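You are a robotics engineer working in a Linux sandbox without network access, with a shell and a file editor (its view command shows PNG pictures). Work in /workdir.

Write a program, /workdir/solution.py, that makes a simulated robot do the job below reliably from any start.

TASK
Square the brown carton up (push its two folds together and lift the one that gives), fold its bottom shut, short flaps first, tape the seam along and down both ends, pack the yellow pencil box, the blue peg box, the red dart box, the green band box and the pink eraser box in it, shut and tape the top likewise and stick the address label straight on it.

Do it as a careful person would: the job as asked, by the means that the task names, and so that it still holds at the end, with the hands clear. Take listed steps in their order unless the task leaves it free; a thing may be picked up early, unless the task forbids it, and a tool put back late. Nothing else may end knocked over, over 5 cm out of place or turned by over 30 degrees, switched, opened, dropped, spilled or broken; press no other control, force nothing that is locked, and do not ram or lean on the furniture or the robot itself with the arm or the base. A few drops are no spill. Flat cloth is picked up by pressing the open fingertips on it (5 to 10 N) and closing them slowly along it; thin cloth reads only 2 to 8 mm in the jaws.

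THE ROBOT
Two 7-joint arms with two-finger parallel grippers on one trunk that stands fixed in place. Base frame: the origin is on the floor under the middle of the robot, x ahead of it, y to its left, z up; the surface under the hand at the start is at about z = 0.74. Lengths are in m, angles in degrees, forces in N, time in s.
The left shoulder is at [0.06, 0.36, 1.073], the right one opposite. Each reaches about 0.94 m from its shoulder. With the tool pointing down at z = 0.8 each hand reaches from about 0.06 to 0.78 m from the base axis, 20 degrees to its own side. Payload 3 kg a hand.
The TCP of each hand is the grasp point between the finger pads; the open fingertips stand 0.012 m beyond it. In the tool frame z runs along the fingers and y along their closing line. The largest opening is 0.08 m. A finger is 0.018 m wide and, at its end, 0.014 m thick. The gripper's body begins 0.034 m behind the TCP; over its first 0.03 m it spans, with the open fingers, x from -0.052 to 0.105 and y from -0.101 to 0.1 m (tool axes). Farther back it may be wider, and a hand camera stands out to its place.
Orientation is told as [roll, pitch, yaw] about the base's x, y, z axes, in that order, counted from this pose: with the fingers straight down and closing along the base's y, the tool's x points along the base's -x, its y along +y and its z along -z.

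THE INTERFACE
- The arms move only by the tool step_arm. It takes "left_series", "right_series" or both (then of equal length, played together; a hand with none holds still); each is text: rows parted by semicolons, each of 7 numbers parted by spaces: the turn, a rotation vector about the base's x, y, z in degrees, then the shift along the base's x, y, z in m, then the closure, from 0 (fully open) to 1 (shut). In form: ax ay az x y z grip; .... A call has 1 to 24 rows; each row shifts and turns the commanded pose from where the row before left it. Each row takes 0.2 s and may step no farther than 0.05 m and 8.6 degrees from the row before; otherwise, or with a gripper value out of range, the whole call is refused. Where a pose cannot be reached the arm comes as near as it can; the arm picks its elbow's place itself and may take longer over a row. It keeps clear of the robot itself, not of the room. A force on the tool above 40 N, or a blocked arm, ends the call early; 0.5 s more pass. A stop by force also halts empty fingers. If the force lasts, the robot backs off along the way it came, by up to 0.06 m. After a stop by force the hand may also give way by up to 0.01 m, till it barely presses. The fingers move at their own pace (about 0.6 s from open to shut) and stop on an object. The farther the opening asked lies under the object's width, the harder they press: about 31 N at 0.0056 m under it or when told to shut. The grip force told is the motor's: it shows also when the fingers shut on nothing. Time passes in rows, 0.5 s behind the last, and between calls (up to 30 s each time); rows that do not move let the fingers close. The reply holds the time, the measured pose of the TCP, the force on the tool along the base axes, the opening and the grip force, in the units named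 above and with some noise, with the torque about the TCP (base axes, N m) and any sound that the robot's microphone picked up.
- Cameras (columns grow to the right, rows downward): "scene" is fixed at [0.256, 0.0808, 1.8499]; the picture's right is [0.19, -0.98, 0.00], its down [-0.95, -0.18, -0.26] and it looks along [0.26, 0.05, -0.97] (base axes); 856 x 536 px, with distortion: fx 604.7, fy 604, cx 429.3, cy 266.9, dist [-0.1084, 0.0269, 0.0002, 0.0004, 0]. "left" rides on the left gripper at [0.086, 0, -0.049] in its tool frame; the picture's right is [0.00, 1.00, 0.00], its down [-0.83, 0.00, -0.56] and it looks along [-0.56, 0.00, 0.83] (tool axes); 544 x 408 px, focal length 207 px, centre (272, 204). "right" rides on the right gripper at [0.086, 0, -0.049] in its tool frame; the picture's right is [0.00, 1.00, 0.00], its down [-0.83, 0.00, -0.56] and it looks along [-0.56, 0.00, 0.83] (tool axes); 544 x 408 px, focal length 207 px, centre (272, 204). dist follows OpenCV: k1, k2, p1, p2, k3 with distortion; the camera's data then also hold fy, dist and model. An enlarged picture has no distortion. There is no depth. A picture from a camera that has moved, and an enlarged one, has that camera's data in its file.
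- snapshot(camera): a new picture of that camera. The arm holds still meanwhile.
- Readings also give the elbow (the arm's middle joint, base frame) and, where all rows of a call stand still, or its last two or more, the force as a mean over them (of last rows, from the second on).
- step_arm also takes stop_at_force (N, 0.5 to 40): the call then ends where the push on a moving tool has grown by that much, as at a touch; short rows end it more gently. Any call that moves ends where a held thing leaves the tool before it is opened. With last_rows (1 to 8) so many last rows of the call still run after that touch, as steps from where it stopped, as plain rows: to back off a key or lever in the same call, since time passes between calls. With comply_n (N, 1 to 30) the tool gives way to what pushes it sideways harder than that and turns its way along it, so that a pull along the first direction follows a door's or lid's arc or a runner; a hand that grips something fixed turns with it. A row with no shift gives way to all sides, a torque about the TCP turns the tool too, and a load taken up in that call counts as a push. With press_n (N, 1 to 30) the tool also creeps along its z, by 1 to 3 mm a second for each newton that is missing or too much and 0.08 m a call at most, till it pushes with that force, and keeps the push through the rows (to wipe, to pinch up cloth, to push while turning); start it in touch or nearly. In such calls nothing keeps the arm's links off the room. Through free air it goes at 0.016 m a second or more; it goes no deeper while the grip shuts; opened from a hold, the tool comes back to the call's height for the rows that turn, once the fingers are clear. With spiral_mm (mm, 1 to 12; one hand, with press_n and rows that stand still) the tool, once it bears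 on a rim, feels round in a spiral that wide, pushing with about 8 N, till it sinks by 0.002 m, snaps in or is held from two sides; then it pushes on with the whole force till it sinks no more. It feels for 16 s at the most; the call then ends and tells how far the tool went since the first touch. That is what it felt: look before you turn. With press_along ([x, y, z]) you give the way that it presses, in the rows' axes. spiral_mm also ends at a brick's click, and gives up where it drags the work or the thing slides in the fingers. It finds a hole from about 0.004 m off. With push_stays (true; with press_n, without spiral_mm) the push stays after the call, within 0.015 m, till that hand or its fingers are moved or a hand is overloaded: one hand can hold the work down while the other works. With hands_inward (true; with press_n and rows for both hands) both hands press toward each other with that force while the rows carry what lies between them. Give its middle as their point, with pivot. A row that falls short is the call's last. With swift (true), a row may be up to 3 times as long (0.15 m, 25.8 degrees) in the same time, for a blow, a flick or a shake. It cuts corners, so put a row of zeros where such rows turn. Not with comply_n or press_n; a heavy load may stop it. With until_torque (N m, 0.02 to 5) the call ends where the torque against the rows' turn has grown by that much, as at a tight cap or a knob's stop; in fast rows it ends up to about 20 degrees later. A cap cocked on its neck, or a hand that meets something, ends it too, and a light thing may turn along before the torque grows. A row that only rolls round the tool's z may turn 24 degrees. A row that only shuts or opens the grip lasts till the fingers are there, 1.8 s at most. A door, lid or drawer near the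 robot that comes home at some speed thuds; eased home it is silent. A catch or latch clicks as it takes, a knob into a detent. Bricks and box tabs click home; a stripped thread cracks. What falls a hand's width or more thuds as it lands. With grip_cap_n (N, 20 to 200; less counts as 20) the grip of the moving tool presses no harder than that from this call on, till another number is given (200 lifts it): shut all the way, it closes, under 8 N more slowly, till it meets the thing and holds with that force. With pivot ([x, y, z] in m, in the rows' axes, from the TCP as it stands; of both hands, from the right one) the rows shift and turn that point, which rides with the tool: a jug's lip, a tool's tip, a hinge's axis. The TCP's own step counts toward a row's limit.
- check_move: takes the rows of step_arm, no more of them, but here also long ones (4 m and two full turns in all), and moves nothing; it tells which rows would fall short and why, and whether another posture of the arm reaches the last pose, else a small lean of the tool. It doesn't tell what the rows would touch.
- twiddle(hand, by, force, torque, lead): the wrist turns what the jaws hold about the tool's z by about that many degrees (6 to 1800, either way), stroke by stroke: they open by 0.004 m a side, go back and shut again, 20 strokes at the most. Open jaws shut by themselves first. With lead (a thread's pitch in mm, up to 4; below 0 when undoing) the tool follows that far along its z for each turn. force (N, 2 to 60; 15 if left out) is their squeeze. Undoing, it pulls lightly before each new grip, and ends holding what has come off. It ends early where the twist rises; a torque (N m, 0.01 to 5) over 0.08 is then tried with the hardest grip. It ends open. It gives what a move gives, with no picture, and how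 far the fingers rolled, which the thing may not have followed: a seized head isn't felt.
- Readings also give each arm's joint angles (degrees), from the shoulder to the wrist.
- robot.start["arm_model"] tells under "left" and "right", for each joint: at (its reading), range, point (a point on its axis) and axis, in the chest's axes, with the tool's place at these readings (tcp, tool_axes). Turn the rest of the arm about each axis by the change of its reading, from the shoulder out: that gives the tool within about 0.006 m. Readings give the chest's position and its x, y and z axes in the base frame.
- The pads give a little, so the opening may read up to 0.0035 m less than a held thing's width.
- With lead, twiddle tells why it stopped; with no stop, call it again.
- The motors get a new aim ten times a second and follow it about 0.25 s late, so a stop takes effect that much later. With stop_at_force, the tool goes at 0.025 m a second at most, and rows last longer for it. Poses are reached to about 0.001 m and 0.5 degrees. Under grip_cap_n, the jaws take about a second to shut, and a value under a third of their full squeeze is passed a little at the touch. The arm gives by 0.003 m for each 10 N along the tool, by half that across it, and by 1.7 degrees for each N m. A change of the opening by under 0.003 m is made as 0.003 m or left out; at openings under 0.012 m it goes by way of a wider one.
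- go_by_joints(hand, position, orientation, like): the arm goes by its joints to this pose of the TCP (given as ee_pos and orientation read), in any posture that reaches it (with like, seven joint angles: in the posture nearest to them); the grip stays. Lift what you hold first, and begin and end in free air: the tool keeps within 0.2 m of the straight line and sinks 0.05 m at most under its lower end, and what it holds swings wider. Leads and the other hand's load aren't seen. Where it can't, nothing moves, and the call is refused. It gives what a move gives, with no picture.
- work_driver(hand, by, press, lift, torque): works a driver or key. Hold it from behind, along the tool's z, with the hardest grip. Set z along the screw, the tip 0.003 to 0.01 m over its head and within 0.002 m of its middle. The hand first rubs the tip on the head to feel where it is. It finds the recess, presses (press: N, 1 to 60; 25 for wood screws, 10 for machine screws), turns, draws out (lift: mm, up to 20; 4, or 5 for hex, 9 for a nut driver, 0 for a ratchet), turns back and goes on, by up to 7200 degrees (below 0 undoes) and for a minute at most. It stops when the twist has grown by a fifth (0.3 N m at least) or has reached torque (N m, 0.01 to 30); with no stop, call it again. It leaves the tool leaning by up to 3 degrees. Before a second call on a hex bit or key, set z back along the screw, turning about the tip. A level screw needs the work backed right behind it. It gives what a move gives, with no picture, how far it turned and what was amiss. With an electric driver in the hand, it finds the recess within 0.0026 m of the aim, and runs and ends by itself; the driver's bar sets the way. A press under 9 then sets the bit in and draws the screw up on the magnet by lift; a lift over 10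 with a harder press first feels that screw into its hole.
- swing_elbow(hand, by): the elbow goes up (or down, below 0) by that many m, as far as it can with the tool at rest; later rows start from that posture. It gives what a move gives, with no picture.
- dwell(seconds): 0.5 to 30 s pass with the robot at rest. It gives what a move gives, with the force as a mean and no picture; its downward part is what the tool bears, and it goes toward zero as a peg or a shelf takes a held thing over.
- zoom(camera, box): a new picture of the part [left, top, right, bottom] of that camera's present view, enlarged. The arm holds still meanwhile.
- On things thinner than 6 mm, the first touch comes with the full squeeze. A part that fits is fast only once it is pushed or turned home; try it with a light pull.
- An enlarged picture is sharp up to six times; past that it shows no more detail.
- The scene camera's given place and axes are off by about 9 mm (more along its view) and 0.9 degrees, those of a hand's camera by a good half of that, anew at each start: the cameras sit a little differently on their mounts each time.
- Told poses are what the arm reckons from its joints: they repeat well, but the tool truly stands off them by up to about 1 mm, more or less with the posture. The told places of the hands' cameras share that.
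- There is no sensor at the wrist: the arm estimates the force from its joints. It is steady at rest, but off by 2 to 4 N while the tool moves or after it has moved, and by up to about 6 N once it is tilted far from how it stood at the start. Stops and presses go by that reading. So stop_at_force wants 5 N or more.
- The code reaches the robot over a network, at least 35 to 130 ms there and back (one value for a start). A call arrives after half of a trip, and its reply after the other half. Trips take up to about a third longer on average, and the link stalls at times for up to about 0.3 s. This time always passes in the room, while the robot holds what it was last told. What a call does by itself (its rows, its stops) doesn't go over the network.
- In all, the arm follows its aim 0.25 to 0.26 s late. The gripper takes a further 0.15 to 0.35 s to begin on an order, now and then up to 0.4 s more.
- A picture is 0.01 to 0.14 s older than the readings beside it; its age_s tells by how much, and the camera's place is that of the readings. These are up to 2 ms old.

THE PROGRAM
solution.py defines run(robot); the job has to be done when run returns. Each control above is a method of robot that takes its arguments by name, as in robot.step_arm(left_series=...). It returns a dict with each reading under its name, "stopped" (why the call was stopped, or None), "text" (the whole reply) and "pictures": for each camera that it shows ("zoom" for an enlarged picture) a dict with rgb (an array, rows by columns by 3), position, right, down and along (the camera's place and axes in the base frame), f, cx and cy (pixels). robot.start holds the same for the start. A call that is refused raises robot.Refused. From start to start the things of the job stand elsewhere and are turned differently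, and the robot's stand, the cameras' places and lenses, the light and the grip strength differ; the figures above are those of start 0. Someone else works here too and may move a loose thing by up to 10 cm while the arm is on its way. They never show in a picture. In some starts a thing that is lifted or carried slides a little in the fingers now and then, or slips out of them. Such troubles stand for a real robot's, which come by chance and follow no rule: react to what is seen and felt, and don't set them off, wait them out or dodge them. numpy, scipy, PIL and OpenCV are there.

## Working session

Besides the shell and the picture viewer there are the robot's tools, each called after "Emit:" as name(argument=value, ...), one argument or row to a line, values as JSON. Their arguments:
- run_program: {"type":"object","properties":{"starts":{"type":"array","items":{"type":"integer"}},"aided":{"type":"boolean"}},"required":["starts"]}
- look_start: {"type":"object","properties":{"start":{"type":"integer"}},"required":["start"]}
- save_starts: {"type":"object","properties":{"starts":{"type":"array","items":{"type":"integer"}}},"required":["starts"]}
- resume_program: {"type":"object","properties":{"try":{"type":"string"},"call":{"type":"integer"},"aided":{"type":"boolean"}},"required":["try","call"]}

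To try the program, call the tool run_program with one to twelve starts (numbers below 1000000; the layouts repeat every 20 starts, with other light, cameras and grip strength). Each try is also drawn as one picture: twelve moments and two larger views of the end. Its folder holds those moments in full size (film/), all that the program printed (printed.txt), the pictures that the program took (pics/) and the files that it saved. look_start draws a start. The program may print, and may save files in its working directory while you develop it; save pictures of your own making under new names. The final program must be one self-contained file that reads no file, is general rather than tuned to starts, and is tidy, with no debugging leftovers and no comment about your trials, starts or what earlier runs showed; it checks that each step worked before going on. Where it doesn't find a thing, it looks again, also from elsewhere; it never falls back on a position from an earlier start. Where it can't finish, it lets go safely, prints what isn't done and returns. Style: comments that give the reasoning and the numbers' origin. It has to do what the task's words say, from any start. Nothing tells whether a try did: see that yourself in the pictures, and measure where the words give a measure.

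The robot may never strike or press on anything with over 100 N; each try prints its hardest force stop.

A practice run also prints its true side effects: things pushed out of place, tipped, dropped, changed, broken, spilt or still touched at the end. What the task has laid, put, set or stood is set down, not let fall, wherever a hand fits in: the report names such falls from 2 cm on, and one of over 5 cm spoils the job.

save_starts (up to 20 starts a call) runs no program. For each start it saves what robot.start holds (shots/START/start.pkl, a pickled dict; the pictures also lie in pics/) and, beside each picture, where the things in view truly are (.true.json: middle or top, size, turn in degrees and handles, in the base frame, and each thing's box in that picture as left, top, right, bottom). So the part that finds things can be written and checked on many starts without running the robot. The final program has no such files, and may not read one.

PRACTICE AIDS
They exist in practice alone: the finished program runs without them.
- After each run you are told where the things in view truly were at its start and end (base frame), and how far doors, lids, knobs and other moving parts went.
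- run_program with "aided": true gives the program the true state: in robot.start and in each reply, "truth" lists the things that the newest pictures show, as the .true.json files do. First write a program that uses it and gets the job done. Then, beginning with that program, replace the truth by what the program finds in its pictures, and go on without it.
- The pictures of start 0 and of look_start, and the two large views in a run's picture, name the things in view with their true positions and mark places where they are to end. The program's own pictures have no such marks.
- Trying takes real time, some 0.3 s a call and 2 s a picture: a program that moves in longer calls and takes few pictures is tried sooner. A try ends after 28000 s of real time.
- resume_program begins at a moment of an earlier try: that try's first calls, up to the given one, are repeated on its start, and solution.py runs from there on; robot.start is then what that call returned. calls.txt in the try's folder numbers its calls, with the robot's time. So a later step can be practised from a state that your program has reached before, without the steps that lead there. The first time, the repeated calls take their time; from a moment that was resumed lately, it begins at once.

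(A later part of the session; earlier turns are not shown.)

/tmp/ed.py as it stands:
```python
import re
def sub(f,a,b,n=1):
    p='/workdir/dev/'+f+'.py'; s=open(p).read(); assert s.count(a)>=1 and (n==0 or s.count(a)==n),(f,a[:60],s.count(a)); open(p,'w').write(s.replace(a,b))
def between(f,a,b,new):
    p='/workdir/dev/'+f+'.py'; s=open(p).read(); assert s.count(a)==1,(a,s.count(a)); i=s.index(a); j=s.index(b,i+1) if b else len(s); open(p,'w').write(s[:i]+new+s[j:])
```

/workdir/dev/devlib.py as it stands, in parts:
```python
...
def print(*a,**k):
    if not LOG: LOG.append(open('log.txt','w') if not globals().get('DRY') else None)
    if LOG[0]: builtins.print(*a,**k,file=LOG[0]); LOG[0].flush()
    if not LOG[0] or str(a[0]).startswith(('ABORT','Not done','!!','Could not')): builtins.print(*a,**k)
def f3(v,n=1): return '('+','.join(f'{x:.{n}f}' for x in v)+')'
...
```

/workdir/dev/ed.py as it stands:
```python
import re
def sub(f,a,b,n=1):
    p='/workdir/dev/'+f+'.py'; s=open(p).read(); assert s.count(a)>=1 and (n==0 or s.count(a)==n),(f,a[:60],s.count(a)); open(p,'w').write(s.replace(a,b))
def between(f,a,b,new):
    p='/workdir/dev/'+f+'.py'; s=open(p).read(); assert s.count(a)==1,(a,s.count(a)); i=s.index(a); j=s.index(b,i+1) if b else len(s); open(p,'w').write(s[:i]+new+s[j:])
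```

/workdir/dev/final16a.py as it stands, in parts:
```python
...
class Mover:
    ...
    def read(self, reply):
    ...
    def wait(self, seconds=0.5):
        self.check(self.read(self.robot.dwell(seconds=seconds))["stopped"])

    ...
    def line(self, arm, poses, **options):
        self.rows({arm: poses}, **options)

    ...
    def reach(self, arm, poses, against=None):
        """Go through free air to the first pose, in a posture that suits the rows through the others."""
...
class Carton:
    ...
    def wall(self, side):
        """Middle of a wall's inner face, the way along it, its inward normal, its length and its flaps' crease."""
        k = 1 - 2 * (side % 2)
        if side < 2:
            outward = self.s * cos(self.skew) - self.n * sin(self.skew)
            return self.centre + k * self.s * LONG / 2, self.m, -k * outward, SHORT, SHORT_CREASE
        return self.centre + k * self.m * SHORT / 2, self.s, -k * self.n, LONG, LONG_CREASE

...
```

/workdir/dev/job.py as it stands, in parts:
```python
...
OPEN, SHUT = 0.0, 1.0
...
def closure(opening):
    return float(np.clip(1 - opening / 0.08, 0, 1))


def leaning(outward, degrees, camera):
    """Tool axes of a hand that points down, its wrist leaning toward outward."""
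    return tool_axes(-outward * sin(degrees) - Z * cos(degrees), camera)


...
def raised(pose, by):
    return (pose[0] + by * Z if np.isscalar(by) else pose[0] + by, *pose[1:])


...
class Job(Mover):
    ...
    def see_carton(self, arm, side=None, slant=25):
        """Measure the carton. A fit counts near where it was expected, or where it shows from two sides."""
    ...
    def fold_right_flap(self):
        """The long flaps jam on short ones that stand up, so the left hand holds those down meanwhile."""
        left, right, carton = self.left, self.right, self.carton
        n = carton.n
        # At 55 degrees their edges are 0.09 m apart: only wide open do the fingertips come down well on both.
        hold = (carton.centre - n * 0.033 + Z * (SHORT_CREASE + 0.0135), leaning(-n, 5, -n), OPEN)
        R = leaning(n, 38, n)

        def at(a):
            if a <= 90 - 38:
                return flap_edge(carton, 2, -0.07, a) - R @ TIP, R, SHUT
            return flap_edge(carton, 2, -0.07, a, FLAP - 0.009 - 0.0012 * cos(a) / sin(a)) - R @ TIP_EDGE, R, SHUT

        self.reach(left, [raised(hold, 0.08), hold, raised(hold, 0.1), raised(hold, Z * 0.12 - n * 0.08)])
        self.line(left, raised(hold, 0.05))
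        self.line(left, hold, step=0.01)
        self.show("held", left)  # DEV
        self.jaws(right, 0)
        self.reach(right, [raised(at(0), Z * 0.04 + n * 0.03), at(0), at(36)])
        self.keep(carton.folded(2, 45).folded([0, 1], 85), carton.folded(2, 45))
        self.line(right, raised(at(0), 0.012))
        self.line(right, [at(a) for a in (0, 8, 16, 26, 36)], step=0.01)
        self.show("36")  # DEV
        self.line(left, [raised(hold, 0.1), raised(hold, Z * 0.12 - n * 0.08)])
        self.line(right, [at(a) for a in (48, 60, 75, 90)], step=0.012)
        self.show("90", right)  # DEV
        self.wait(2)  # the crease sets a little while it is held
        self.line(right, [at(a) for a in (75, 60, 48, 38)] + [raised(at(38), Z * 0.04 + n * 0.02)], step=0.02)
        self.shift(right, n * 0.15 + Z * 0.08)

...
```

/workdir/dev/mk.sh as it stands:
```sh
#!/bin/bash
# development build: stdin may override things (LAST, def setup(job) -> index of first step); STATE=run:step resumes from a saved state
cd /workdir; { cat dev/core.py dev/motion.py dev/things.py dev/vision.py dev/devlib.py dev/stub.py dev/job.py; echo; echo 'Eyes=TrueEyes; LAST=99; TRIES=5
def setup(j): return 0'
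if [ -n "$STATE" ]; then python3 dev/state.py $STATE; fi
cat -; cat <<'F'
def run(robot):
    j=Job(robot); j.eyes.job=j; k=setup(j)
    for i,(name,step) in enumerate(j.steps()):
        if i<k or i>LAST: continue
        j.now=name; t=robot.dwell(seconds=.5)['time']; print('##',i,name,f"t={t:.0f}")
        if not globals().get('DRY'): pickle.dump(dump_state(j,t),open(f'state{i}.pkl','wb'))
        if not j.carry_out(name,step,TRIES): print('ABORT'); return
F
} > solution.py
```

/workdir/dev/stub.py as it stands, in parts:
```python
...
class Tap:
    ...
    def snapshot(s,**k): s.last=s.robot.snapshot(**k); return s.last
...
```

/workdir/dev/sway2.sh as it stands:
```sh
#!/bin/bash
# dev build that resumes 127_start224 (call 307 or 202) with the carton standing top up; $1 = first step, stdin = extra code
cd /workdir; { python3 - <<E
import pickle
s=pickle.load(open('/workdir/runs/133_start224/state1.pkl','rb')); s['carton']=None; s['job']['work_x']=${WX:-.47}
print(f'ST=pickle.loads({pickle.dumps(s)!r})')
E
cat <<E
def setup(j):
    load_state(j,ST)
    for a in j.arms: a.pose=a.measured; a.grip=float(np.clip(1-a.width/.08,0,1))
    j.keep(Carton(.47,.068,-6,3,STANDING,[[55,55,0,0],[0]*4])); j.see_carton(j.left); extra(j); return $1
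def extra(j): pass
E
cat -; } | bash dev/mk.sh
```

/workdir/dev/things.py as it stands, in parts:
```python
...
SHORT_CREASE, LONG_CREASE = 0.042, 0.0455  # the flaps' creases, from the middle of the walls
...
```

Emit:
resume_program(
  try="127_start224",
  call=70,
  aided=true,
)

```text
start 224: the program ran to its end; ended at 279 s after 75 calls; force stops 0; side effects: none; picture: runs/139_start224/film.png
truly, at the start (base frame, m): brown carton middle [0.434, 0.097, 0.742], turned -90.0 degrees; yellow pencil box middle [0.47, 0.457, 0.754], turned 65.0 degrees; brown carton inside top [0.394, 0.097, 0.813], turned -90.0 degrees; blue peg box middle [0.546, 0.419, 0.76], turned 65.0 degrees; red dart box middle [0.624, 0.386, 0.755], turned 65.0 degrees; green band box middle [0.548, 0.541, 0.761], turned 65.0 degrees; pink eraser box middle [0.638, 0.499, 0.757], turned 65.0 degrees; address label middle [0.487, -0.437, 0.815], turned -61.0 degrees; brown carton back top flap middle [0.515, -0.043, 0.751], turned to 0.0 degrees (shut 90.0, open 0.0); brown carton back wall middle [0.434, -0.043, 0.751], turned to 178.0 degrees (shut 90.0, open 0.0); brown carton back bottom flap middle [0.352, -0.043, 0.751], turned to 0.0 degrees (shut 90.0, open 0.0); red tape gun middle [0.502, -0.217, 0.769], turned -3.0 degrees; brown carton front top flap middle [0.515, 0.097, 0.742], turned to 0.0 degrees (shut 90.0, open 0.0); grey stock tray middle [0.567, 0.464, 0.746], turned 65.0 degrees; brown carton left top flap middle [0.511, 0.127, 0.748], turned to 0.0 degrees (shut 90.0, open 0.0); brown carton left wall middle [0.434, 0.127, 0.748], turned to 2.0 degrees (shut 90.0, open 0.0)
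truly, at the end (base frame, m): brown carton middle [0.536, 0.13, 0.856], turned 172.0 degrees; yellow pencil box middle [0.47, 0.457, 0.754], turned 65.0 degrees; brown carton inside top [0.526, 0.059, 0.896], turned 172.0 degrees; blue peg box middle [0.546, 0.419, 0.76], turned 65.0 degrees; red dart box middle [0.624, 0.386, 0.755], turned 65.0 degrees; green band box middle [0.548, 0.541, 0.761], turned 65.0 degrees; pink eraser box middle [0.638, 0.499, 0.757], turned 65.0 degrees; address label middle [0.487, -0.437, 0.815], turned -61.0 degrees; brown carton front bottom flap middle [0.536, 0.131, 0.938], turned to -1.4 degrees (shut 90.0, open 0.0); brown carton right bottom flap middle [0.45, 0.068, 0.919], turned to 53.5 degrees (shut 90.0, open 0.0); brown carton back bottom flap middle [0.508, -0.012, 0.938], turned to -1.5 degrees (shut 90.0, open 0.0); brown carton left bottom flap middle [0.595, 0.051, 0.919], turned to 54.2 degrees (shut 90.0, open 0.0); brown carton right wall middle [0.421, 0.073, 0.856], turned to 86.6 degrees (shut 90.0, open 0.0); brown carton back wall middle [0.509, -0.011, 0.856], turned to 93.4 degrees (shut 90.0, open 0.0); brown carton left wall middle [0.623, 0.045, 0.856], turned to 86.6 degrees (shut 90.0, open 0.0); brown carton front top flap middle [0.536, 0.13, 0.775], turned to 0.4 degrees (shut 90.0, open 0.0)
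truly, parts that move: brown carton back top flap turns from 90 (shut) to 0 (open) degrees: 0 at the start, 0 to 0 on the way, 0 at the end; brown carton back wall turns from 90 (shut) to 0 (open) degrees: 178 at the start, 92.7 to 178 on the way, 93.4 at the end; brown carton back bottom flap turns from 90 (shut) to 0 (open) degrees: 0 at the start, -1.5 to 0 on the way, -1.5 at the end; brown carton front top flap turns from 90 (shut) to 0 (open) degrees: 0 at the start, 0 to 1 on the way, 0.4 at the end; brown carton left top flap turns from 90 (shut) to 0 (open) degrees: 0 at the start, 0 to 0 on the way, 0 at the end; brown carton left wall turns from 90 (shut) to 0 (open) degrees: 2 at the start, 2 to 87.3 on the way, 86.6 at the end; brown carton front bottom flap turns from 90 (shut) to 0 (open) degrees: -0 at the start, -1.5 to -0 on the way, -1.4 at the end; brown carton right bottom flap turns from 90 (shut) to 0 (open) degrees: 53.5 at the start, 53.5 to 90.6 on the way, 53.5 at the end
!! 0.08 0.002 before (54,56) held [90.0, 90.1] moved -8 (-0.1,-0.3,7.7)
!! 0.07 0.002 before (56,54) held [90.6, 86.5] moved -14 (-1.7,0.4,6.4)
!! 0.08 -0.005 before (54,55) held [90.1, 90.1] moved 10 (1.4,0.1,6.1)
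!! 0.08 0.005 before (55,54) held [89.2, 62.8] moved -16 (-2.3,-1.6,7.0)
!! 0.07 -0.005 before (53,56) held [90.4, 90.2] moved -8 (1.0,-1.1,5.9)
!! 0.07 0.005 before (53,56) held [90.2, 62.4] moved -10 (-3.0,-1.3,7.2)
!! 0.08 -0.008 before (53,56) held [90.1, 90.5] moved 11 (1.1,-0.1,5.9)
!! 0.08 0.008 before (53,56) held [90.1, 62.3] moved -12 (-1.8,-0.9,9.2)
```

```bash
cd /workdir; python3 - <<'E'
exec(open('/workdir/dev/ed.py').read())
sub('job','''        n = carton.n
        # At 55 degrees their edges are 0.09 m apart: only wide open do the fingertips come down well on both.
        hold = (carton.centre - n * 0.033 + Z * (SHORT_CREASE + 0.0135), leaning(-n, 5, -n), OPEN)
''','''        n, m = carton.n, carton.m
        # At 55 degrees their edges are 0.09 m apart: only wide open do the fingertips come down well on both.
        hold = (carton.centre - m * 0.033 + Z * (SHORT_CREASE + 0.0135), leaning(-m, 5, -m), OPEN)
''')
E
bash dev/sway2.sh 99 <<'E'
def extra(j):
    left=j.left
    for op,err in ((.08,0),(.08,-.003),(.08,.003),(.08,-.005),(.08,.005),(.08,-.007),(.08,.007),(.08,-.009)):
        carton=j.see_carton(left); n=carton.m
        hold=(carton.centre+carton.s*err-n*0.033+Z*(SHORT_CREASE+0.0135),leaning(-n,5,-n),closure(op))
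        j.reach(left,[raised(hold,.08),hold,raised(hold,.1)]); j.line(left,raised(hold,.05)); j.line(left,hold,step=.01); j.wait()
        T={}
        for cam in('left','scene'): T.update({t['name'].replace('brown carton ',''):t for t in j.robot.snapshot(camera=cam).get('truth',[])})
        c=T.get('brown carton',{}).get('centre'); 
        print('!!',op,err,'skew',f'{carton.skew:.1f}','held',[T.get(k+' bottom flap',{}).get('now') for k in('right','left')],'moved',c and f'{(np.array(c)-carton.wall(3)[0])@carton.s*1e3:.0f}',f3(left.force))
        j.line(left,raised(hold,.1))
E
```

```text
(no output)
```

Emit:
resume_program(
  try="127_start224",
  call=70,
  aided=true,
)

```text
start 224: the program ran to its end; ended at 266 s after 75 calls; force stops 0; side effects: none; picture: runs/140_start224/film.png
truly, at the start (base frame, m): brown carton middle [0.434, 0.097, 0.742], turned -90.0 degrees; yellow pencil box middle [0.47, 0.457, 0.754], turned 65.0 degrees; brown carton inside top [0.394, 0.097, 0.813], turned -90.0 degrees; blue peg box middle [0.546, 0.419, 0.76], turned 65.0 degrees; red dart box middle [0.624, 0.386, 0.755], turned 65.0 degrees; green band box middle [0.548, 0.541, 0.761], turned 65.0 degrees; pink eraser box middle [0.638, 0.499, 0.757], turned 65.0 degrees; address label middle [0.487, -0.437, 0.815], turned -61.0 degrees; brown carton back top flap middle [0.515, -0.043, 0.751], turned to 0.0 degrees (shut 90.0, open 0.0); brown carton back wall middle [0.434, -0.043, 0.751], turned to 178.0 degrees (shut 90.0, open 0.0); brown carton back bottom flap middle [0.352, -0.043, 0.751], turned to 0.0 degrees (shut 90.0, open 0.0); red tape gun middle [0.502, -0.217, 0.769], turned -3.0 degrees; brown carton front top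 flap middle [0.515, 0.097, 0.742], turned to 0.0 degrees (shut 90.0, open 0.0); grey stock tray middle [0.567, 0.464, 0.746], turned 65.0 degrees; brown carton left top flap middle [0.511, 0.127, 0.748], turned to 0.0 degrees (shut 90.0, open 0.0); brown carton left wall middle [0.434, 0.127, 0.748], turned to 2.0 degrees (shut 90.0, open 0.0)
truly, at the end (base frame, m): brown carton middle [0.474, 0.145, 0.856], turned 176.0 degrees; yellow pencil box middle [0.47, 0.457, 0.754], turned 65.0 degrees; brown carton inside top [0.47, 0.074, 0.896], turned 176.0 degrees; blue peg box middle [0.546, 0.419, 0.76], turned 65.0 degrees; red dart box middle [0.624, 0.386, 0.755], turned 65.0 degrees; green band box middle [0.548, 0.541, 0.761], turned 65.0 degrees; pink eraser box middle [0.638, 0.499, 0.757], turned 65.0 degrees; address label middle [0.487, -0.437, 0.815], turned -61.0 degrees; brown carton front bottom flap middle [0.474, 0.146, 0.938], turned to -1.5 degrees (shut 90.0, open 0.0); brown carton left bottom flap middle [0.539, 0.071, 0.919], turned to 54.2 degrees (shut 90.0, open 0.0); brown carton back bottom flap middle [0.458, 0.002, 0.938], turned to -1.5 degrees (shut 90.0, open 0.0); brown carton right bottom flap middle [0.393, 0.077, 0.919], turned to 53.5 degrees (shut 90.0, open 0.0); brown carton left wall middle [0.568, 0.068, 0.856], turned to 87.1 degrees (shut 90.0, open 0.0); brown carton back wall middle [0.459, 0.003, 0.856], turned to 92.9 degrees (shut 90.0, open 0.0); brown carton right wall middle [0.365, 0.08, 0.856], turned to 87.1 degrees (shut 90.0, open 0.0); brown carton front top flap middle [0.474, 0.145, 0.775], turned to 0.6 degrees (shut 90.0, open 0.0)
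truly, parts that move: brown carton back top flap turns from 90 (shut) to 0 (open) degrees: 0 at the start, 0 to 0 on the way, 0 at the end; brown carton back wall turns from 90 (shut) to 0 (open) degrees: 178 at the start, 92.7 to 178 on the way, 92.9 at the end; brown carton back bottom flap turns from 90 (shut) to 0 (open) degrees: 0 at the start, -1.5 to 0 on the way, -1.5 at the end; brown carton front top flap turns from 90 (shut) to 0 (open) degrees: 0 at the start, 0 to 1.1 on the way, 0.6 at the end; brown carton left top flap turns from 90 (shut) to 0 (open) degrees: 0 at the start, 0 to 0 on the way, 0 at the end; brown carton left wall turns from 90 (shut) to 0 (open) degrees: 2 at the start, 2 to 87.3 on the way, 87.1 at the end; brown carton front bottom flap turns from 90 (shut) to 0 (open) degrees: -0 at the start, -1.5 to -0 on the way, -1.5 at the end; brown carton right bottom flap turns from 90 (shut) to 0 (open) degrees: 53.5 at the start, 53.5 to 90.9 on the way, 53.5 at the end
!! 0.08 0 skew 3.5 held [90.4, 90.3] moved 9 (1.0,-0.3,5.2)
!! 0.08 -0.003 skew 3.0 held [90.7, 90.8] moved -3 (-1.0,-0.2,6.5)
!! 0.08 0.003 skew 3.4 held [90.9, 90.6] moved -8 (1.2,-0.7,4.7)
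!! 0.08 -0.005 skew 3.0 held [90.6, 90.7] moved 11 (0.9,0.3,6.1)
!! 0.08 0.005 skew 2.9 held [90.3, 90.5] moved -12 (-0.4,-1.4,5.9)
!! 0.08 -0.007 skew 3.0 held [90.6, 90.8] moved 6 (2.1,0.3,6.3)
!! 0.08 0.007 skew 2.7 held [90.4, 90.3] moved -11 (1.8,-1.3,5.7)
!! 0.08 -0.009 skew 3.0 held [90.2, 90.5] moved 9 (0.2,-0.7,6.6)
```

```bash
cd /workdir && ls dev | head -100 && cat dev/fin.sh && cat dev/sway.sh && wc -l dev/*.py | tail -30
```

```text
b.sh
cal.pkl
col.py
core.py
devlib.py
dry.py
dryall.sh
dryjob.py
e.sh
ed.py
fake.py
fallback1.py
fin.sh
final16a.py
head.py
job.py
job_c10.py
job_c11.py
job_c14.py
job_c16.py
keep.py
kin.py
last.py
lay.py
lg.sh
mk.sh
mont.py
motion.py
moved.py
near.py
off.py
pp.py
probe.py
proof.py
pv.py
rect.py
ref.pkl
run.py
st1.py
st2.py
state.py
stub.py
sway.sh
sway2.sh
tbox.py
tcal.py
tcart2.py
tcarton.py
tfind.py
tgun.py
thandle.py
things.py
tlean.py
tshut.py
vis.py
vision.py
vision0.py
vision_c10.py
vision_c11.py
xlib.py
#!/bin/bash
# final build
cd /workdir; cat dev/head.py dev/core.py dev/motion.py dev/things.py dev/vision.py dev/job.py dev/run.py | grep -v '# DEV$' > solution.py; python3 -m py_compile solution.py; python3 -m pyflakes solution.py 2>/dev/null; wc -l solution.py
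#!/bin/bash
# dev build that resumes 127_start224 (call 307 or 202) with the carton standing top up; $1 = first step, stdin = extra code
cd /workdir; { python3 - <<E
import pickle
s=pickle.load(open('/workdir/runs/133_start224/state1.pkl','rb')); s['carton']=None; s['job']['work_x']=${WX:-.47}
print(f'ST=pickle.loads({pickle.dumps(s)!r})')
E
cat <<E
def setup(j):
    load_state(j,ST)
    for a in j.arms: a.pose=a.measured; a.grip=float(np.clip(1-a.width/.08,0,1))
    j.keep(Carton(.47,.05,-2,0,STANDING,[[0]*4,[90]*4])); j.see_carton(j.left); extra(j); return $1
def extra(j): pass
E
cat -; } | bash dev/mk.sh
    13 dev/moved.py
    12 dev/near.py
    46 dev/off.py
     5 dev/pp.py
     7 dev/probe.py
    16 dev/proof.py
    17 dev/pv.py
     6 dev/rect.py
    10 dev/run.py
    88 dev/st1.py
    49 dev/st2.py
     4 dev/state.py
    90 dev/stub.py
    13 dev/tbox.py
     7 dev/tcal.py
    16 dev/tcart2.py
    22 dev/tcarton.py
    26 dev/tfind.py
    16 dev/tgun.py
    14 dev/thandle.py
    98 dev/things.py
    21 dev/tlean.py
    11 dev/tshut.py
     9 dev/vis.py
   500 dev/vision.py
   105 dev/vision0.py
   440 dev/vision_c10.py
   468 dev/vision_c11.py
   119 dev/xlib.py
 10749 total
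```

```bash
cd /workdir && cat dev/job.py | head -520
```

```text
# ---------------------------------------------------------------- the job

TIP = vec(0, 0, 0.012)  # the fingertips, in tool axes,
TIP_EDGE = vec(0.009, 0, 0.012)  # and their edge on the camera's side
OPEN, SHUT = 0.0, 1.0
WORK_Y = 0.05  # here both arms reach all round the carton, between the tray and the gun


def closure(opening):
    return float(np.clip(1 - opening / 0.08, 0, 1))


def leaning(outward, degrees, camera):
    """Tool axes of a hand that points down, its wrist leaning toward outward."""
    return tool_axes(-outward * sin(degrees) - Z * cos(degrees), camera)


def lowest_tip(R):
    """From the TCP to the lowest corner of the shut fingertips."""
    corners = grid((-0.009, 0.009), (-0.014, 0.014), (0.012,)) @ R.T
    return corners[corners[:, 2].argmin()]


def span(width, twist):
    """The opening of the jaws, 0.018 m wide, on a box that they hold twisted by so many degrees."""
    return (width + 0.018 * np.abs(sin(twist))) / cos(twist)


def raised(pose, by):
    return (pose[0] + by * Z if np.isscalar(by) else pose[0] + by, *pose[1:])


def flap_edge(carton, side, along, degrees, radius=FLAP):
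    """Point on the outer face of a flap that is folded in by degrees, radius from its crease.

    At the flap's edge it lies up to 0.002 m deep in the card: a fingertip that presses so on
    the edge leads the flap by friction, and keeps the light carton from sliding away.
    """
    middle, way, inward, _, crease = carton.wall(side)
    if radius == FLAP:
        radius -= min(0.002, 0.0012 * cos(degrees) / max(sin(degrees), 0.01))
    return (middle + way * along + Z * crease + radius * (inward * sin(degrees) + Z * cos(degrees))
            + CARD * (Z * sin(degrees) - inward * cos(degrees)))


def tumble(before, after, clearance, steps):
    """Rigid moves (a function of a pose each) that turn the carton over, just clear of the table."""
    (c0, axes0, corners), (c1, axes1) = before, after
    moves = []
    for f in np.linspace(0, 1, steps):
        Q = Rotation.from_rotvec(turn_between(axes0, axes1) * f, degrees=True).as_matrix()
        c = c0 + (c1 - c0) * f
        c[2] = TABLE - ((corners - c0) @ Q.T)[:, 2].min() + clearance * min(1, 4 * f, 4 * (1 - f) + 0.1)
        moves.append(lambda pose, c=c, Q=Q: (c + Q @ (pose[0] - c0), Q @ pose[1], *pose[2:]))
    return moves


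def find_lane(tray, hub, x):
    """Where to square the carton, between the tray's spots and the gun's hub, and how far off it may lie there."""
    def room(spot):
        # Half the outline of the flat carton, of it with the left fingers, and of it with the right hand's body.
        # The tray's rim shows in another shade than its floor, and the gun's roll is 0.11 m across.
        return min(0.02, *(np.linalg.norm(np.maximum(np.abs(points - spot)[:, :2] - half, 0), axis=1).min() - more
                           for points, half, more in ((tray, (0.12, 0.175), 0.014), (tray, (0.05, 0.2), 0.014),
                                                      (hub[None], (0.1, 0.212), 0.055))))

    best = max(grid(np.linspace(0.47, 0.52, 6), np.arange(-0.05, 0.16, 0.003), (0,)),
               key=lambda spot: room(spot) - 0.1 * np.linalg.norm(spot - vec(x, WORK_Y, 0)))
    return best[:2], float(np.clip(room(best), 0.005, 0.012))


class Job(Mover):
    """The steps of the job. Each looks where its things are now, acts, and checks the outcome."""

    def __init__(self, robot):
        super().__init__(robot)
        self.eyes = Eyes(robot)
        self.carton, self.others = None, ()  # as it is expected, and as it may be if a move has gone wrong
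        self.carton_view = self.work_x = self.lane = self.leeway = self.feeder = self.flap_in_work = None
        self.gun_home = self.gun_in_hand = self.handle_at_grasp = self.box_home = self.label_axes = None
        self.gun_drawn = np.zeros(3)  # how far the gun has been slid from its place, to make room for the hand
        self.stock = {}  # the boxes that lie round the one to be taken, as last measured
        self.strength = 20.0  # the right hand's squeeze in N: a weak one, till it has been read

    # -------- looking

    def park(self, arm):
        """Out of the other hand's way, high over its own side of the table."""
        spot = vec(0.45, -0.42 if arm is self.right else 0.32, 1.08)
        if np.linalg.norm(arm.pose[0] - spot) > 0.02:
            self.reach(arm, (spot, tool_axes(-Z, -X + 0.5 * arm.sign * Y)))

    def view(self, arm, point, side, slant, distance, size):
        """A picture of what lies round point, from that distance, slant degrees off the vertical toward side."""
        # The fingers hide what lies over 55 degrees off the tool's axis; 25 is the middle of the rest.
        R = leaning(side, slant - 25, side)
        self.reach(arm, (point + distance * (side * sin(slant) + Z * cos(slant)) - R @ CAMERA_PLACE, R))
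        return self.eyes.look(arm, point, size)

    def views_round(self, arm, name, facing, slant, distance, size):
        """Pictures of where a thing was last seen, from one side after another, as far as the arm gets there."""
        for turn in (0, -60, 60, -120, 120, 180):
            with suppress(NoWay):
                yield self.view(arm, self.seen[name], -heading(facing + turn * arm.sign), slant, distance, size)

    def search(self, arm, name, find, size, distance, facing=0):
        """Measure a thing from near by where it was last seen; if it is not there, look from farther off first."""
        def from_afar():
            with suppress(NoWay):
                self.park(arm)
                yield self.eyes.look(arm)
            for slant, turn in ((40, 0), (20, 0), (45, 30)):
                yield from self.views_round(arm, name, facing + turn, slant, distance + 0.12, 1)

        def from_near(count):
            for found in filter(None, map(find, islice(self.views_round(arm, name, facing, 20, distance, size), count))):
                moved, self.seen[name] = np.linalg.norm((found[0] - self.seen[name])[:2]), found[0]
                if moved < size / 5:
                    return found

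        if found := from_near(1):
            return found
        for rough in filter(None, map(find, from_afar())):
            if enlarged := find(self.eyes.look(arm, rough[0], size)):
                self.seen[name] = enlarged[0]
                return from_near(4) or enlarged
        raise Failed(f"the {name} is not to be seen")

    def keep(self, carton, *others):
        self.carton, self.others = carton, others
        corners = carton.corners()
        self.blocks["carton"] = (corners.min(0), corners.max(0))
        return carton

    def see_carton(self, arm, side=None, slant=25):
        """Measure the carton. A fit counts near where it was expected, or where it shows from two sides."""
        expected = self.carton
        if expected.skew > 80:
            point, side, slant, distance, size = expected.centre, -X, 20, 0.3, 0.55
        elif expected.stance != STANDING:  # its open end tells the most
            point, side, slant, distance, size = expected.centre + expected.u * 0.05, -X, 45, 0.32, 0.55
        else:
            point, distance, size = vec(expected.x, expected.y, expected.corners()[:, 2].max() - 0.04), 0.25, 0.44
            side = arm.sign * expected.n if side is None else side
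        earlier = [expected]
        for turn, more in ((0, 0), (35 * arm.sign, 0.04), (-35 * arm.sign, 0.08), (0, 0.12)):
            try:
                self.carton_view = self.view(arm, point, rot(Z, turn) @ side, slant, distance + more, size + 3 * more)
            except NoWay:
                continue
            found, fit = self.eyes.carton(self.carton_view, [*earlier, *self.others])
            if fit > SURE and any(found.is_near(carton, 0.03, 10) for carton in (*earlier, *self.others)) or \
                    fit > LIKELY and any(found.is_near(carton, 0.012, 4) for carton in earlier):
                return self.keep(found)
            if fit > LIKELY:
                earlier.append(found)
        raise Failed(f"no {expected.stance} carton is to be seen")

    def survey(self):
        """Four pictures with each hand, well turned against each other, tell how the cameras sit and where things lie."""
        views = []
        for arm in (self.right, self.left):
            out = -arm.sign * Y
            for spot, lean, by, camera in ((vec(0.40, 0, 1.10) + out * 0.12, X, 12, -X),
                                           (vec(0.50, 0, 1.02) + out * 0.14, out, 12, out - 0.5 * X),
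                                           (vec(0.46, 0, 1.04) + out * 0.10, out, 10, -out - 0.5 * X)):
                self.reach(arm, (spot, leaning(lean, by, camera)))
                views.append(self.eyes.look(arm))
            self.park(arm)
            views.append(self.eyes.look(arm))
        self.keep(self.eyes.calibrate(views))
        self.wall, self.leaflet, tray = self.eyes.bounds(views)
        if not len(tray):
            raise Failed("the stock tray is not to be seen")
        for name in BOXES:
            found = self.eyes.box(views[-1], name) or self.eyes.box(views[-2], name)
            self.seen[name] = found[0] if found else tray.mean(0)
        right_side = {}
        for name, find in (("tape gun", self.eyes.gun), ("address label", self.eyes.label)):
            self.seen[name] = self.right.pose[0] * vec(1, 1, 0) + Z * TABLE
            right_side[name] = next(filter(None, map(find, views[:4])), None) or self.search(self.right, name, find, 0.5, 0.3)
            self.seen[name] = right_side[name][0]
        self.park(self.right)
        label, ahead = right_side["address label"]
        self.feeder = (label + ahead * FEEDER_SETBACK, ahead)
        grip, ahead, _ = right_side["tape gun"]
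        self.work_x = float(np.clip(self.carton.x, 0.47, 0.52))
        self.lane, self.leeway = find_lane(tray, grip + rot(Z, bearing(ahead)) @ GUN_RED[1].mean(0), self.work_x)
        print("   lane", self.lane, self.leeway)  # DEV

    # -------- squaring

    def align_flat(self):
        """Slide the flat carton square before the robot, with room for a finger at each fold."""
        arm = self.left
        goal = Carton(*self.lane, 0, 88, FLAT)
        for _ in range(8):
            carton = self.see_carton(arm)
            if carton.is_near(goal, 0.012, 4) and abs(carton.y - goal.y) < self.leeway:
                return carton
            # Two fingertips 0.004 m deep (10 N) hold it better than the table does. They stand in line
            # with the creases, where it is equally thick under both.
            z, R = TABLE + 0.012 + TIP[2] - 0.004, rot(Z, wrap(carton.yaw, 180)) @ tool_axes(-Z, -Y)
            turn = float(np.clip(carton.yaw, -60, 60))
            # Sideways first, into the lane between tray and gun, or its corners would run into them.
            start, midway, end = [(vec(carton.x + (goal.x - carton.x) * f, y, z), rot(Z, -turn * f) @ R, OPEN)
                                  for f, y in ((0, carton.y), (0.25, goal.y), (1, goal.y))]
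            self.reach(arm, [raised(start, 0.08), start, midway, end])
            self.line(arm, raised(start, 0.014))
            self.line(arm, start, step=0.006)
            self.show("drag", arm)  # DEV
            self.line(arm, [midway, end, end], step=0.015, turn=5)
            self.show("dragged", arm)  # DEV
            self.shift(arm, Z * 0.08)
            self.keep(goal.but(yaw=carton.yaw - turn))
        raise Failed("the flat carton does not slide into place")

    def square(self):
        if self.carton.skew > 45:
            self.open_tube(self.align_flat())
            self.park(self.right)
            if self.see_carton(self.left).skew > 45:
                raise Failed("the carton has sprung back")

    def open_tube(self, flat):
        """Push the folds together, lift the left one, and press the tube on past square.

        The creases spring back by about 55 degrees, so it is taken to their end, 135 degrees.
        """
        e = -flat.s
        joint = vec(*(flat.centre - e * (LONG - SHORT) / 2)[:2], TABLE)  # the crease that stays on the table

        def folds(opened, rise, push, lift=0.002, slide=0.0):
            out, foot = CARD * max(sin(rise), sin(opened - rise)) - push, joint + e * slide
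            # The push opens the tube only if it bears close to the seam between the layers.
            left = foot + e * (LONG * cos(rise) + out) + Z * (LONG * sin(rise) + 0.0041 + lift)
            right = foot - e * (SHORT * cos(opened - rise) + out) + Z * (SHORT * sin(opened - rise) - 0.0028 + lift)
            # The hands lean out so far that their cameras stay clear of the upper walls.
            Rl, Rr = leaning(e, max(10, min(rise, opened / 2) - 15), -e), leaning(-e, np.clip(rise - 15, 0, 56), e)
            return {self.left: (left - Rl @ TIP_EDGE, Rl, 0.3), self.right: (right - Rr @ TIP_EDGE, Rr, 0.3)}

        def through(*states, step=0.015):
            self.rows({arm: [state[arm] for state in states] for arm in self.arms}, step=step)

        diamond = [folds(a, a / 2, 0) for a in np.linspace(32, 143, 26)[1:]]
        # As the tube springs back it is led over onto its short wall, and to the left, away from the gun.
        # The slide comes early, while the spring still holds it between the fingers.
        back = [folds(135 - 42 * f, 68 + 10 * f, 0, slide=0.09 * min(1, 1.6 * f)) for f in np.linspace(0, 1, 9)]
        for arm in self.arms:
            self.reach(arm, [state[arm] for state in [folds(2, 0, -0.008, 0.08), folds(2, 0, 0, 0)] + diamond[::6] + back[::4]])
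        self.keep(Carton(*(joint + e * 0.045)[:2], flat.yaw, 18, LYING), Carton(*(joint + e * 0.07)[:2], flat.yaw, 36, LYING),
                  flat, flat.but(skew=0), flat.but(skew=64))
        through(folds(2, 0, -0.008, 0.012), step=0.04)
        through(folds(2, 0, -0.008, 0.004), step=0.008)
        through(folds(2, 0, -0.008, 0), step=0.002)  # the fingertips all but touch the table
        for arm in self.arms:
            if arm.measured[0][2] - arm.pose[0][2] > 0.003:
                self.lane = vec(flat.x, flat.y + 0.013 * arm.sign)
                raise Failed(f"the {arm.name} fingers have come down on something beside the carton")
        through(folds(2, 0, 0.01, 0), step=0.006)  # the arms give: about 24 N
        self.show("push")  # DEV
        # Slowly at first, as the tipping carton draws the right fingertips down onto the table.
        through(*[folds(2 + a, a, 0.01, 0) for a in (0.4, 0.9, 1.6, 8)], step=0.01)
        through(folds(16, 14, 0.002, 0), folds(24, 16, 0.001), folds(32, 18, 0), step=0.01)
        self.show("32")  # DEV
        try:
            through(*diamond)
        except Failed as failure:  # a fold that rides up a finger can jam there; backing off frees it
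            print("!! diamond", failure)  # DEV
            apart = [np.linalg.norm(state[self.left][0] - self.left.pose[0]) for state in diamond]
            through(*diamond[np.argmin(apart):])
        self.show("143")  # DEV
        through(*back)
        self.show("back")  # DEV
        self.shift(self.right, -e * 0.035, step=0.004)
        self.shift(self.left, e * 0.035, step=0.006)
        self.rows({arm: raised(arm.pose, Z * 0.14 * (arm is self.right) - arm.sign * e * 0.05) for arm in self.arms})

    def prop_up(self):
        """A tube that has been jolted sags under its own weight. A light push on its upper fold rights it."""
        arm, carton = self.left, self.carton
        e, R = -carton.m, leaning(-carton.m, 10, carton.m)
        foot = carton.centre + carton.s * LONG / 2 + e * SHORT / 2
        arc = [(foot + e * (LONG * cos(a) + CARD) + Z * (LONG * sin(a) - 0.01) - R @ TIP_EDGE, R, 0.3)
               for a in np.linspace(90 - carton.skew, 84, 6)]
        arc = [raised(arc[0], e * 0.02 + Z * 0.05), raised(arc[0], e * 0.015)] + arc + [raised(arc[-1], e * 0.03 + Z * 0.02)]
        self.reach(arm, arc)
        self.keep(Carton(*(foot - e * 0.06)[:2], carton.yaw, 18, LYING), carton)
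        self.line(arm, arc[1:], step=0.008)
        self.see_carton(arm)

    def stand_up(self, y=WORK_Y):
        """Pinch the right flap of the carton's open end, and stand it at the place of work with that end on top."""
        if self.carton.stance == LYING and self.carton.skew > 26:
            self.prop_up()
        arm, carton = self.left, self.carton
        goal = carton.but(x=self.work_x, y=y, yaw=carton.skew / 2 - 3, stance=STANDING)
        if carton.is_near(goal, 0.025, 12):
            return
        # Lying on a long wall, it has a short flap on the right, which is to become the far one.
        on_long_wall, u = carton.stance == FLAT, carton.u
        middle, _, inward, length, crease = carton.wall(0 if on_long_wall else 2)
        down, axes = (-carton.m, goal.axes * vec(-1, -1, 1)) if on_long_wall else (carton.s, goal.axes)
        # The fingers slant down by 35 degrees, so that the wrist can make the whole quarter turn.
        R = tool_axes(down * sin(35) - u * cos(35), -down * cos(35) - u * sin(35))
        pinch = (middle - inward * CARD / 2 + u * (crease + FLAP - 0.008) - down * (length / 2 - 0.055), R)
        lift = 0 if carton.stance == STANDING else 0.008
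        way = [move(pinch) for move in tumble((carton.centre, carton.axes, carton.corners()), (goal.centre, axes), lift, 16)]
        self.reach(arm, [raised(pinch, u * 0.06 + Z * 0.06), raised(pinch, u * 0.04)] + way[::3])
        self.line(arm, [(*raised(pinch, u * 0.04), closure(0.036)), pinch], step=0.02)
        self.jaws(arm, 0)
        self.show("pinch", arm)  # DEV
        if arm.width < 0.001:
            raise Failed("the fingers have missed the flap")
        self.keep(goal, carton)
        self.line(arm, way[1:], step=0.03)
        self.show("stood", arm)  # DEV
        self.jaws(arm, 0.03)
        self.shift(arm, Z * 0.06)
        if not self.see_carton(arm).is_near(goal, 0.025, 12):
            raise Failed("the carton does not stand where it should")

    # -------- folding

    def fold_short_flap(self, side):
        """Lead a short flap in by its edge, to 115 degrees: it springs back to about 55."""
        arm, carton = self.left, self.carton
        start, inward, R = carton.flaps[0, side], carton.wall(side)[2], tool_axes(-Z, -carton.n)

        def at(a):
            if a <= 90:
                return flap_edge(carton, side, -0.015, a) - inward * 0.004 - R @ TIP, R, SHUT
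            # Past level the tip's rear edge bears on the flap's face.
            return flap_edge(carton, side, -0.015, a, FLAP - 0.018) + inward * 0.014 - R @ TIP, R, SHUT

        self.reach(arm, [raised(at(start), 0.04), at(start), at(115)])
        self.keep(carton.folded(side, 55))
        self.line(arm, raised(at(start), 0.012))
        self.line(arm, [at(start)] + [at(a) for a in (8, 16, 28, 40, 52, 65, 78, 90, 100, 108, 115) if a > start + 4], step=0.012)
        self.show("short", arm)  # DEV
        # Back along the arc: lifted straight, the tip would drag the carton.
        self.line(arm, [at(a) for a in (100, 90, 75, 60, 45)] + [raised(at(45), 0.045)], step=0.02)

    def fold_right_flap(self):
        """The long flaps jam on short ones that stand up, so the left hand holds those down meanwhile."""
        left, right, carton = self.left, self.right, self.carton
        n, m = carton.n, carton.m
        # At 55 degrees their edges are 0.09 m apart: only wide open do the fingertips come down well on both.
        hold = (carton.centre - m * 0.033 + Z * (SHORT_CREASE + 0.0135), leaning(-m, 5, -m), OPEN)
        R = leaning(n, 38, n)

        def at(a):
            if a <= 90 - 38:
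                return flap_edge(carton, 2, -0.07, a) - R @ TIP, R, SHUT
            return flap_edge(carton, 2, -0.07, a, FLAP - 0.009 - 0.0012 * cos(a) / sin(a)) - R @ TIP_EDGE, R, SHUT

        self.reach(left, [raised(hold, 0.08), hold, raised(hold, 0.1), raised(hold, Z * 0.12 - n * 0.08)])
        self.line(left, raised(hold, 0.05))
        self.line(left, hold, step=0.01)
        self.show("held", left)  # DEV
        self.jaws(right, 0)
        self.reach(right, [raised(at(0), Z * 0.04 + n * 0.03), at(0), at(36)])
        self.keep(carton.folded(2, 45).folded([0, 1], 85), carton.folded(2, 45))
        self.line(right, raised(at(0), 0.012))
        self.line(right, [at(a) for a in (0, 8, 16, 26, 36)], step=0.01)
        self.show("36")  # DEV
        self.line(left, [raised(hold, 0.1), raised(hold, Z * 0.12 - n * 0.08)])
        self.line(right, [at(a) for a in (48, 60, 75, 90)], step=0.012)
        self.show("90", right)  # DEV
        self.wait(2)  # the crease sets a little while it is held
        self.line(right, [at(a) for a in (75, 60, 48, 38)] + [raised(at(38), Z * 0.04 + n * 0.02)], step=0.02)
        self.shift(right, n * 0.15 + Z * 0.08)

    def fold_left_flap(self):
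        arm, carton = self.left, self.carton
        R = leaning(carton.s, 12, carton.s)

        def at(a):
            return flap_edge(carton, 3, 0.08, a) - carton.n * 0.004 - R @ TIP_EDGE, R, SHUT

        self.reach(arm, [raised(at(0), 0.05), at(0), at(90)])
        self.keep(carton.folded(3, 45))
        self.line(arm, raised(at(0), 0.012))
        self.line(arm, [at(a) for a in (0, 8, 16, 28, 40, 52, 65, 78, 90)], step=0.012)
        self.show("90", arm)  # DEV
        self.wait(2)
        self.line(arm, [at(a) for a in (75, 60, 48, 38)] + [raised(at(38), 0.02)], step=0.02)
        self.shift(arm, Z * 0.05)

    def spread_long_flaps(self):
        """Lead both long flaps outward by their edges; they keep about a third of the bend. One hand would tip the carton."""
        carton = self.carton

        def at(arm, a):
            R = leaning(arm.sign * carton.n, 10, arm.sign * carton.n)
            return flap_edge(carton, 2 if arm is self.right else 3, 0, a) - R @ TIP, R, SHUT

        for arm in self.arms:
            self.reach(arm, [raised(at(arm, 0), 0.05), at(arm, 0), at(arm, -20)])
        self.rows({arm: raised(at(arm, 0), 0.012) for arm in self.arms})
        self.rows({arm: [at(arm, a) for a in (0, -10, -20, -10)] + [raised(at(arm, -10), 0.05)] for arm in self.arms}, step=0.008)
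        self.park(self.right)
        self.see_carton(self.left)

    def fold_shut(self):
        """Short flaps first. Each must stay at least so far in that the next can be folded over it."""
        if self.flap_in_work is not None and self.carton.flaps[0, 2] < 8:
            self.stand_up()  # a flap that jams shoves the carton along, maybe toward the table's edge
            # The top's long flaps have borne the carton. One that is bent in by 3 degrees bars the short ones.
            if self.flap_in_work < 2 and self.carton.flaps[1].min() > 80:
                self.spread_long_flaps()
        for side, least, fold in ((1, 45, lambda: self.fold_short_flap(1)), (0, 45, lambda: self.fold_short_flap(0)),
                                  (2, 30, self.fold_right_flap), (3, 30, self.fold_left_flap)):
            if self.carton.flaps[0, side] < least:
                self.flap_in_work = side
                fold()
                if self.see_carton(self.left).flaps[0, side] < least:
                    raise Failed("a flap does not stay folded")
        self.flap_in_work = None

    def hold_shut(self):
        """Press both long flaps down at the near end; the left hand stays there."""
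        arm, carton = self.left, self.carton
        R = leaning(carton.s, 12, carton.s)
        hold = carton.top + carton.s * 0.08 - R @ TIP_EDGE
        # A fingertip on the face of each flap, so that their sideways pushes cancel.
        self.reach(arm, [(hold + Z * 0.1, R), (hold, R), (hold + Z * 0.06 - carton.n * 0.08, R)])
        self.line(arm, [(hold + Z * 0.1, R, closure(0.064)), (hold + Z * 0.06, R)])
        self.line(arm, (hold - Z * 0.005, R), step=0.006)
        self.show("shut", arm)  # DEV

    # -------- taping

    def off_feeder(self, pose):
        """How far the hand's body keeps from the label feeder, seen from above."""
        middle, ahead = self.feeder
        body = pose[0] + grid((-0.022, 0.022), np.linspace(-0.102, 0.102, 21), (-0.034,)) @ pose[1].T - middle
        outside = np.abs(body @ np.c_[ahead, np.cross(Z, ahead)]) - FEEDER_WIDTH / 2
        return outside.max(1).min()

    def holding(self, roller, axes):
        """The right hand's pose that puts the gun's roller there; the axes have x toward its tail, y toward its roll."""
        R = axes @ self.gun_in_hand[1].T
        return roller - R @ self.gun_in_hand[0], R

    def tipped(self, roller, axes):
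        """The hand's poses while the lying gun is tipped up about its nose, and then lifted.

        Held level, its weight (4 N, 0.065 m from the fingers) swings it round in a grip of under
        23 N. So it is tipped till its lever is short enough for the grip that this hand has.
        """
        nose = roller + axes @ vec(-0.012, 0, GUN_MIDDLE - TABLE)
        turns = [rot(axes[:, 1], a) for a in np.linspace(0, np.degrees(np.arccos(np.clip(self.strength / 25, 0.7, 1))), 5)]
        poses = [self.holding(nose + Q @ (roller - nose), Q @ axes) for Q in turns]
        return poses + [raised(poses[-1], 0.15)]

    def find_gun(self):
        """Find the gun. One that has fallen and stands on its roll is first tipped back toward its plate."""
        arm = self.right
        for _ in range(4):
            grip, ahead, out = self.search(arm, "tape gun", self.eyes.gun, 0.45, 0.27)
            if out[2] > cos(52):  # tilted any farther, the hand would meet the table
                return grip, ahead, out
            hub, facing = grip + GUN_RED[1].mean(0) @ (ahead, np.cross(out, ahead), out), unit(out * vec(1, 1, 0))
            # The push rises as the tipping gun does; a level one would only slide it.
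            R = leaning(facing, 28, np.cross(Z, facing) * np.sign(facing[1]))
            push = [(hub + facing * along + Z * up - R @ TIP, R, SHUT)
                    for along, up in ((0.04, 0.1), (0.035, 0.012), (-0.055, 0.055), (-0.045, 0.13))]
            self.reach(arm, push)
            self.jaws(arm, 0)
            self.line(arm, push[1:], step=0.008)
            self.show("tipped", arm)  # DEV
            self.seen["tape gun"] = grip - facing * 0.05
        raise Failed("the tape gun does not lie down")

    def draw_gun(self, pose, by):
        """Slide the lying gun by the top of its handle: so high up, the hand's body passes over the label feeder."""
        arm = self.right
        self.line(arm, raised(pose, 0.02), step=0.01)
        self.jaws(arm, 0)
        self.shift(arm, by, step=0.01)
        self.jaws(arm, 0.056)
        self.seen["tape gun"] = pose[0] + by
        if not self.gun_home:
            self.gun_drawn = self.gun_drawn + by

    def take_gun(self):
        arm = self.right
        self.gun_in_hand = GUN_IN_HAND
        for _ in range(4):
            grip, ahead, out = self.find_gun()
            aside = np.cross(out, ahead)
            lying = (grip - ahead * GUN_GRIP[0] - aside * GUN_GRIP[1], tool_axes(-out, -ahead))
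            pose = self.holding(*lying)
            self.reach(arm, [raised(pose, out * 0.08)] + self.tipped(*lying))
            self.line(arm, [(*arm.pose, closure(0.056)), raised(pose, out * 0.04)], step=0.02)
            handle = grip + out * GUN_HANDLE / 2 + np.outer(np.linspace(-0.08, 0.01, 20), ahead)
            if self.eyes.share(self.eyes.look(arm), handle, GUN_TINT) < 0.85:  # it has been moved meanwhile
                print("!! gun moved")  # DEV
                self.shift(arm, Z * 0.06)
                continue
            shift = next((d for d in np.arange(0, 0.04, 0.005) if self.off_feeder(raised(pose, aside * d)) > 0.011), 0.04)
            if not shift or out[2] < 1:
                self.line(arm, pose, step=0.008)
                if np.linalg.norm(arm.measured[0] - pose[0]) < 0.003:
                    break
                print("!! gun blocked")  # DEV
                shift = 0.025
            print("   gun shift", shift)  # DEV
            self.draw_gun(pose, aside * shift)  # or the hand's body would land on the label feeder
            self.shift(arm, Z * 0.06)
        else:
            raise Failed("the hand finds no room at the tape gun")
        self.jaws(arm, 0)
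        self.show(f"gun {arm.squeeze}", arm)  # DEV
        self.handle_at_grasp = self.eyes.handle(self.eyes.look(arm))
        if abs(arm.width - GUN_HANDLE) > 0.004 or self.handle_at_grasp is None:
            raise Failed("the fingers have missed the tape gun's handle")
```

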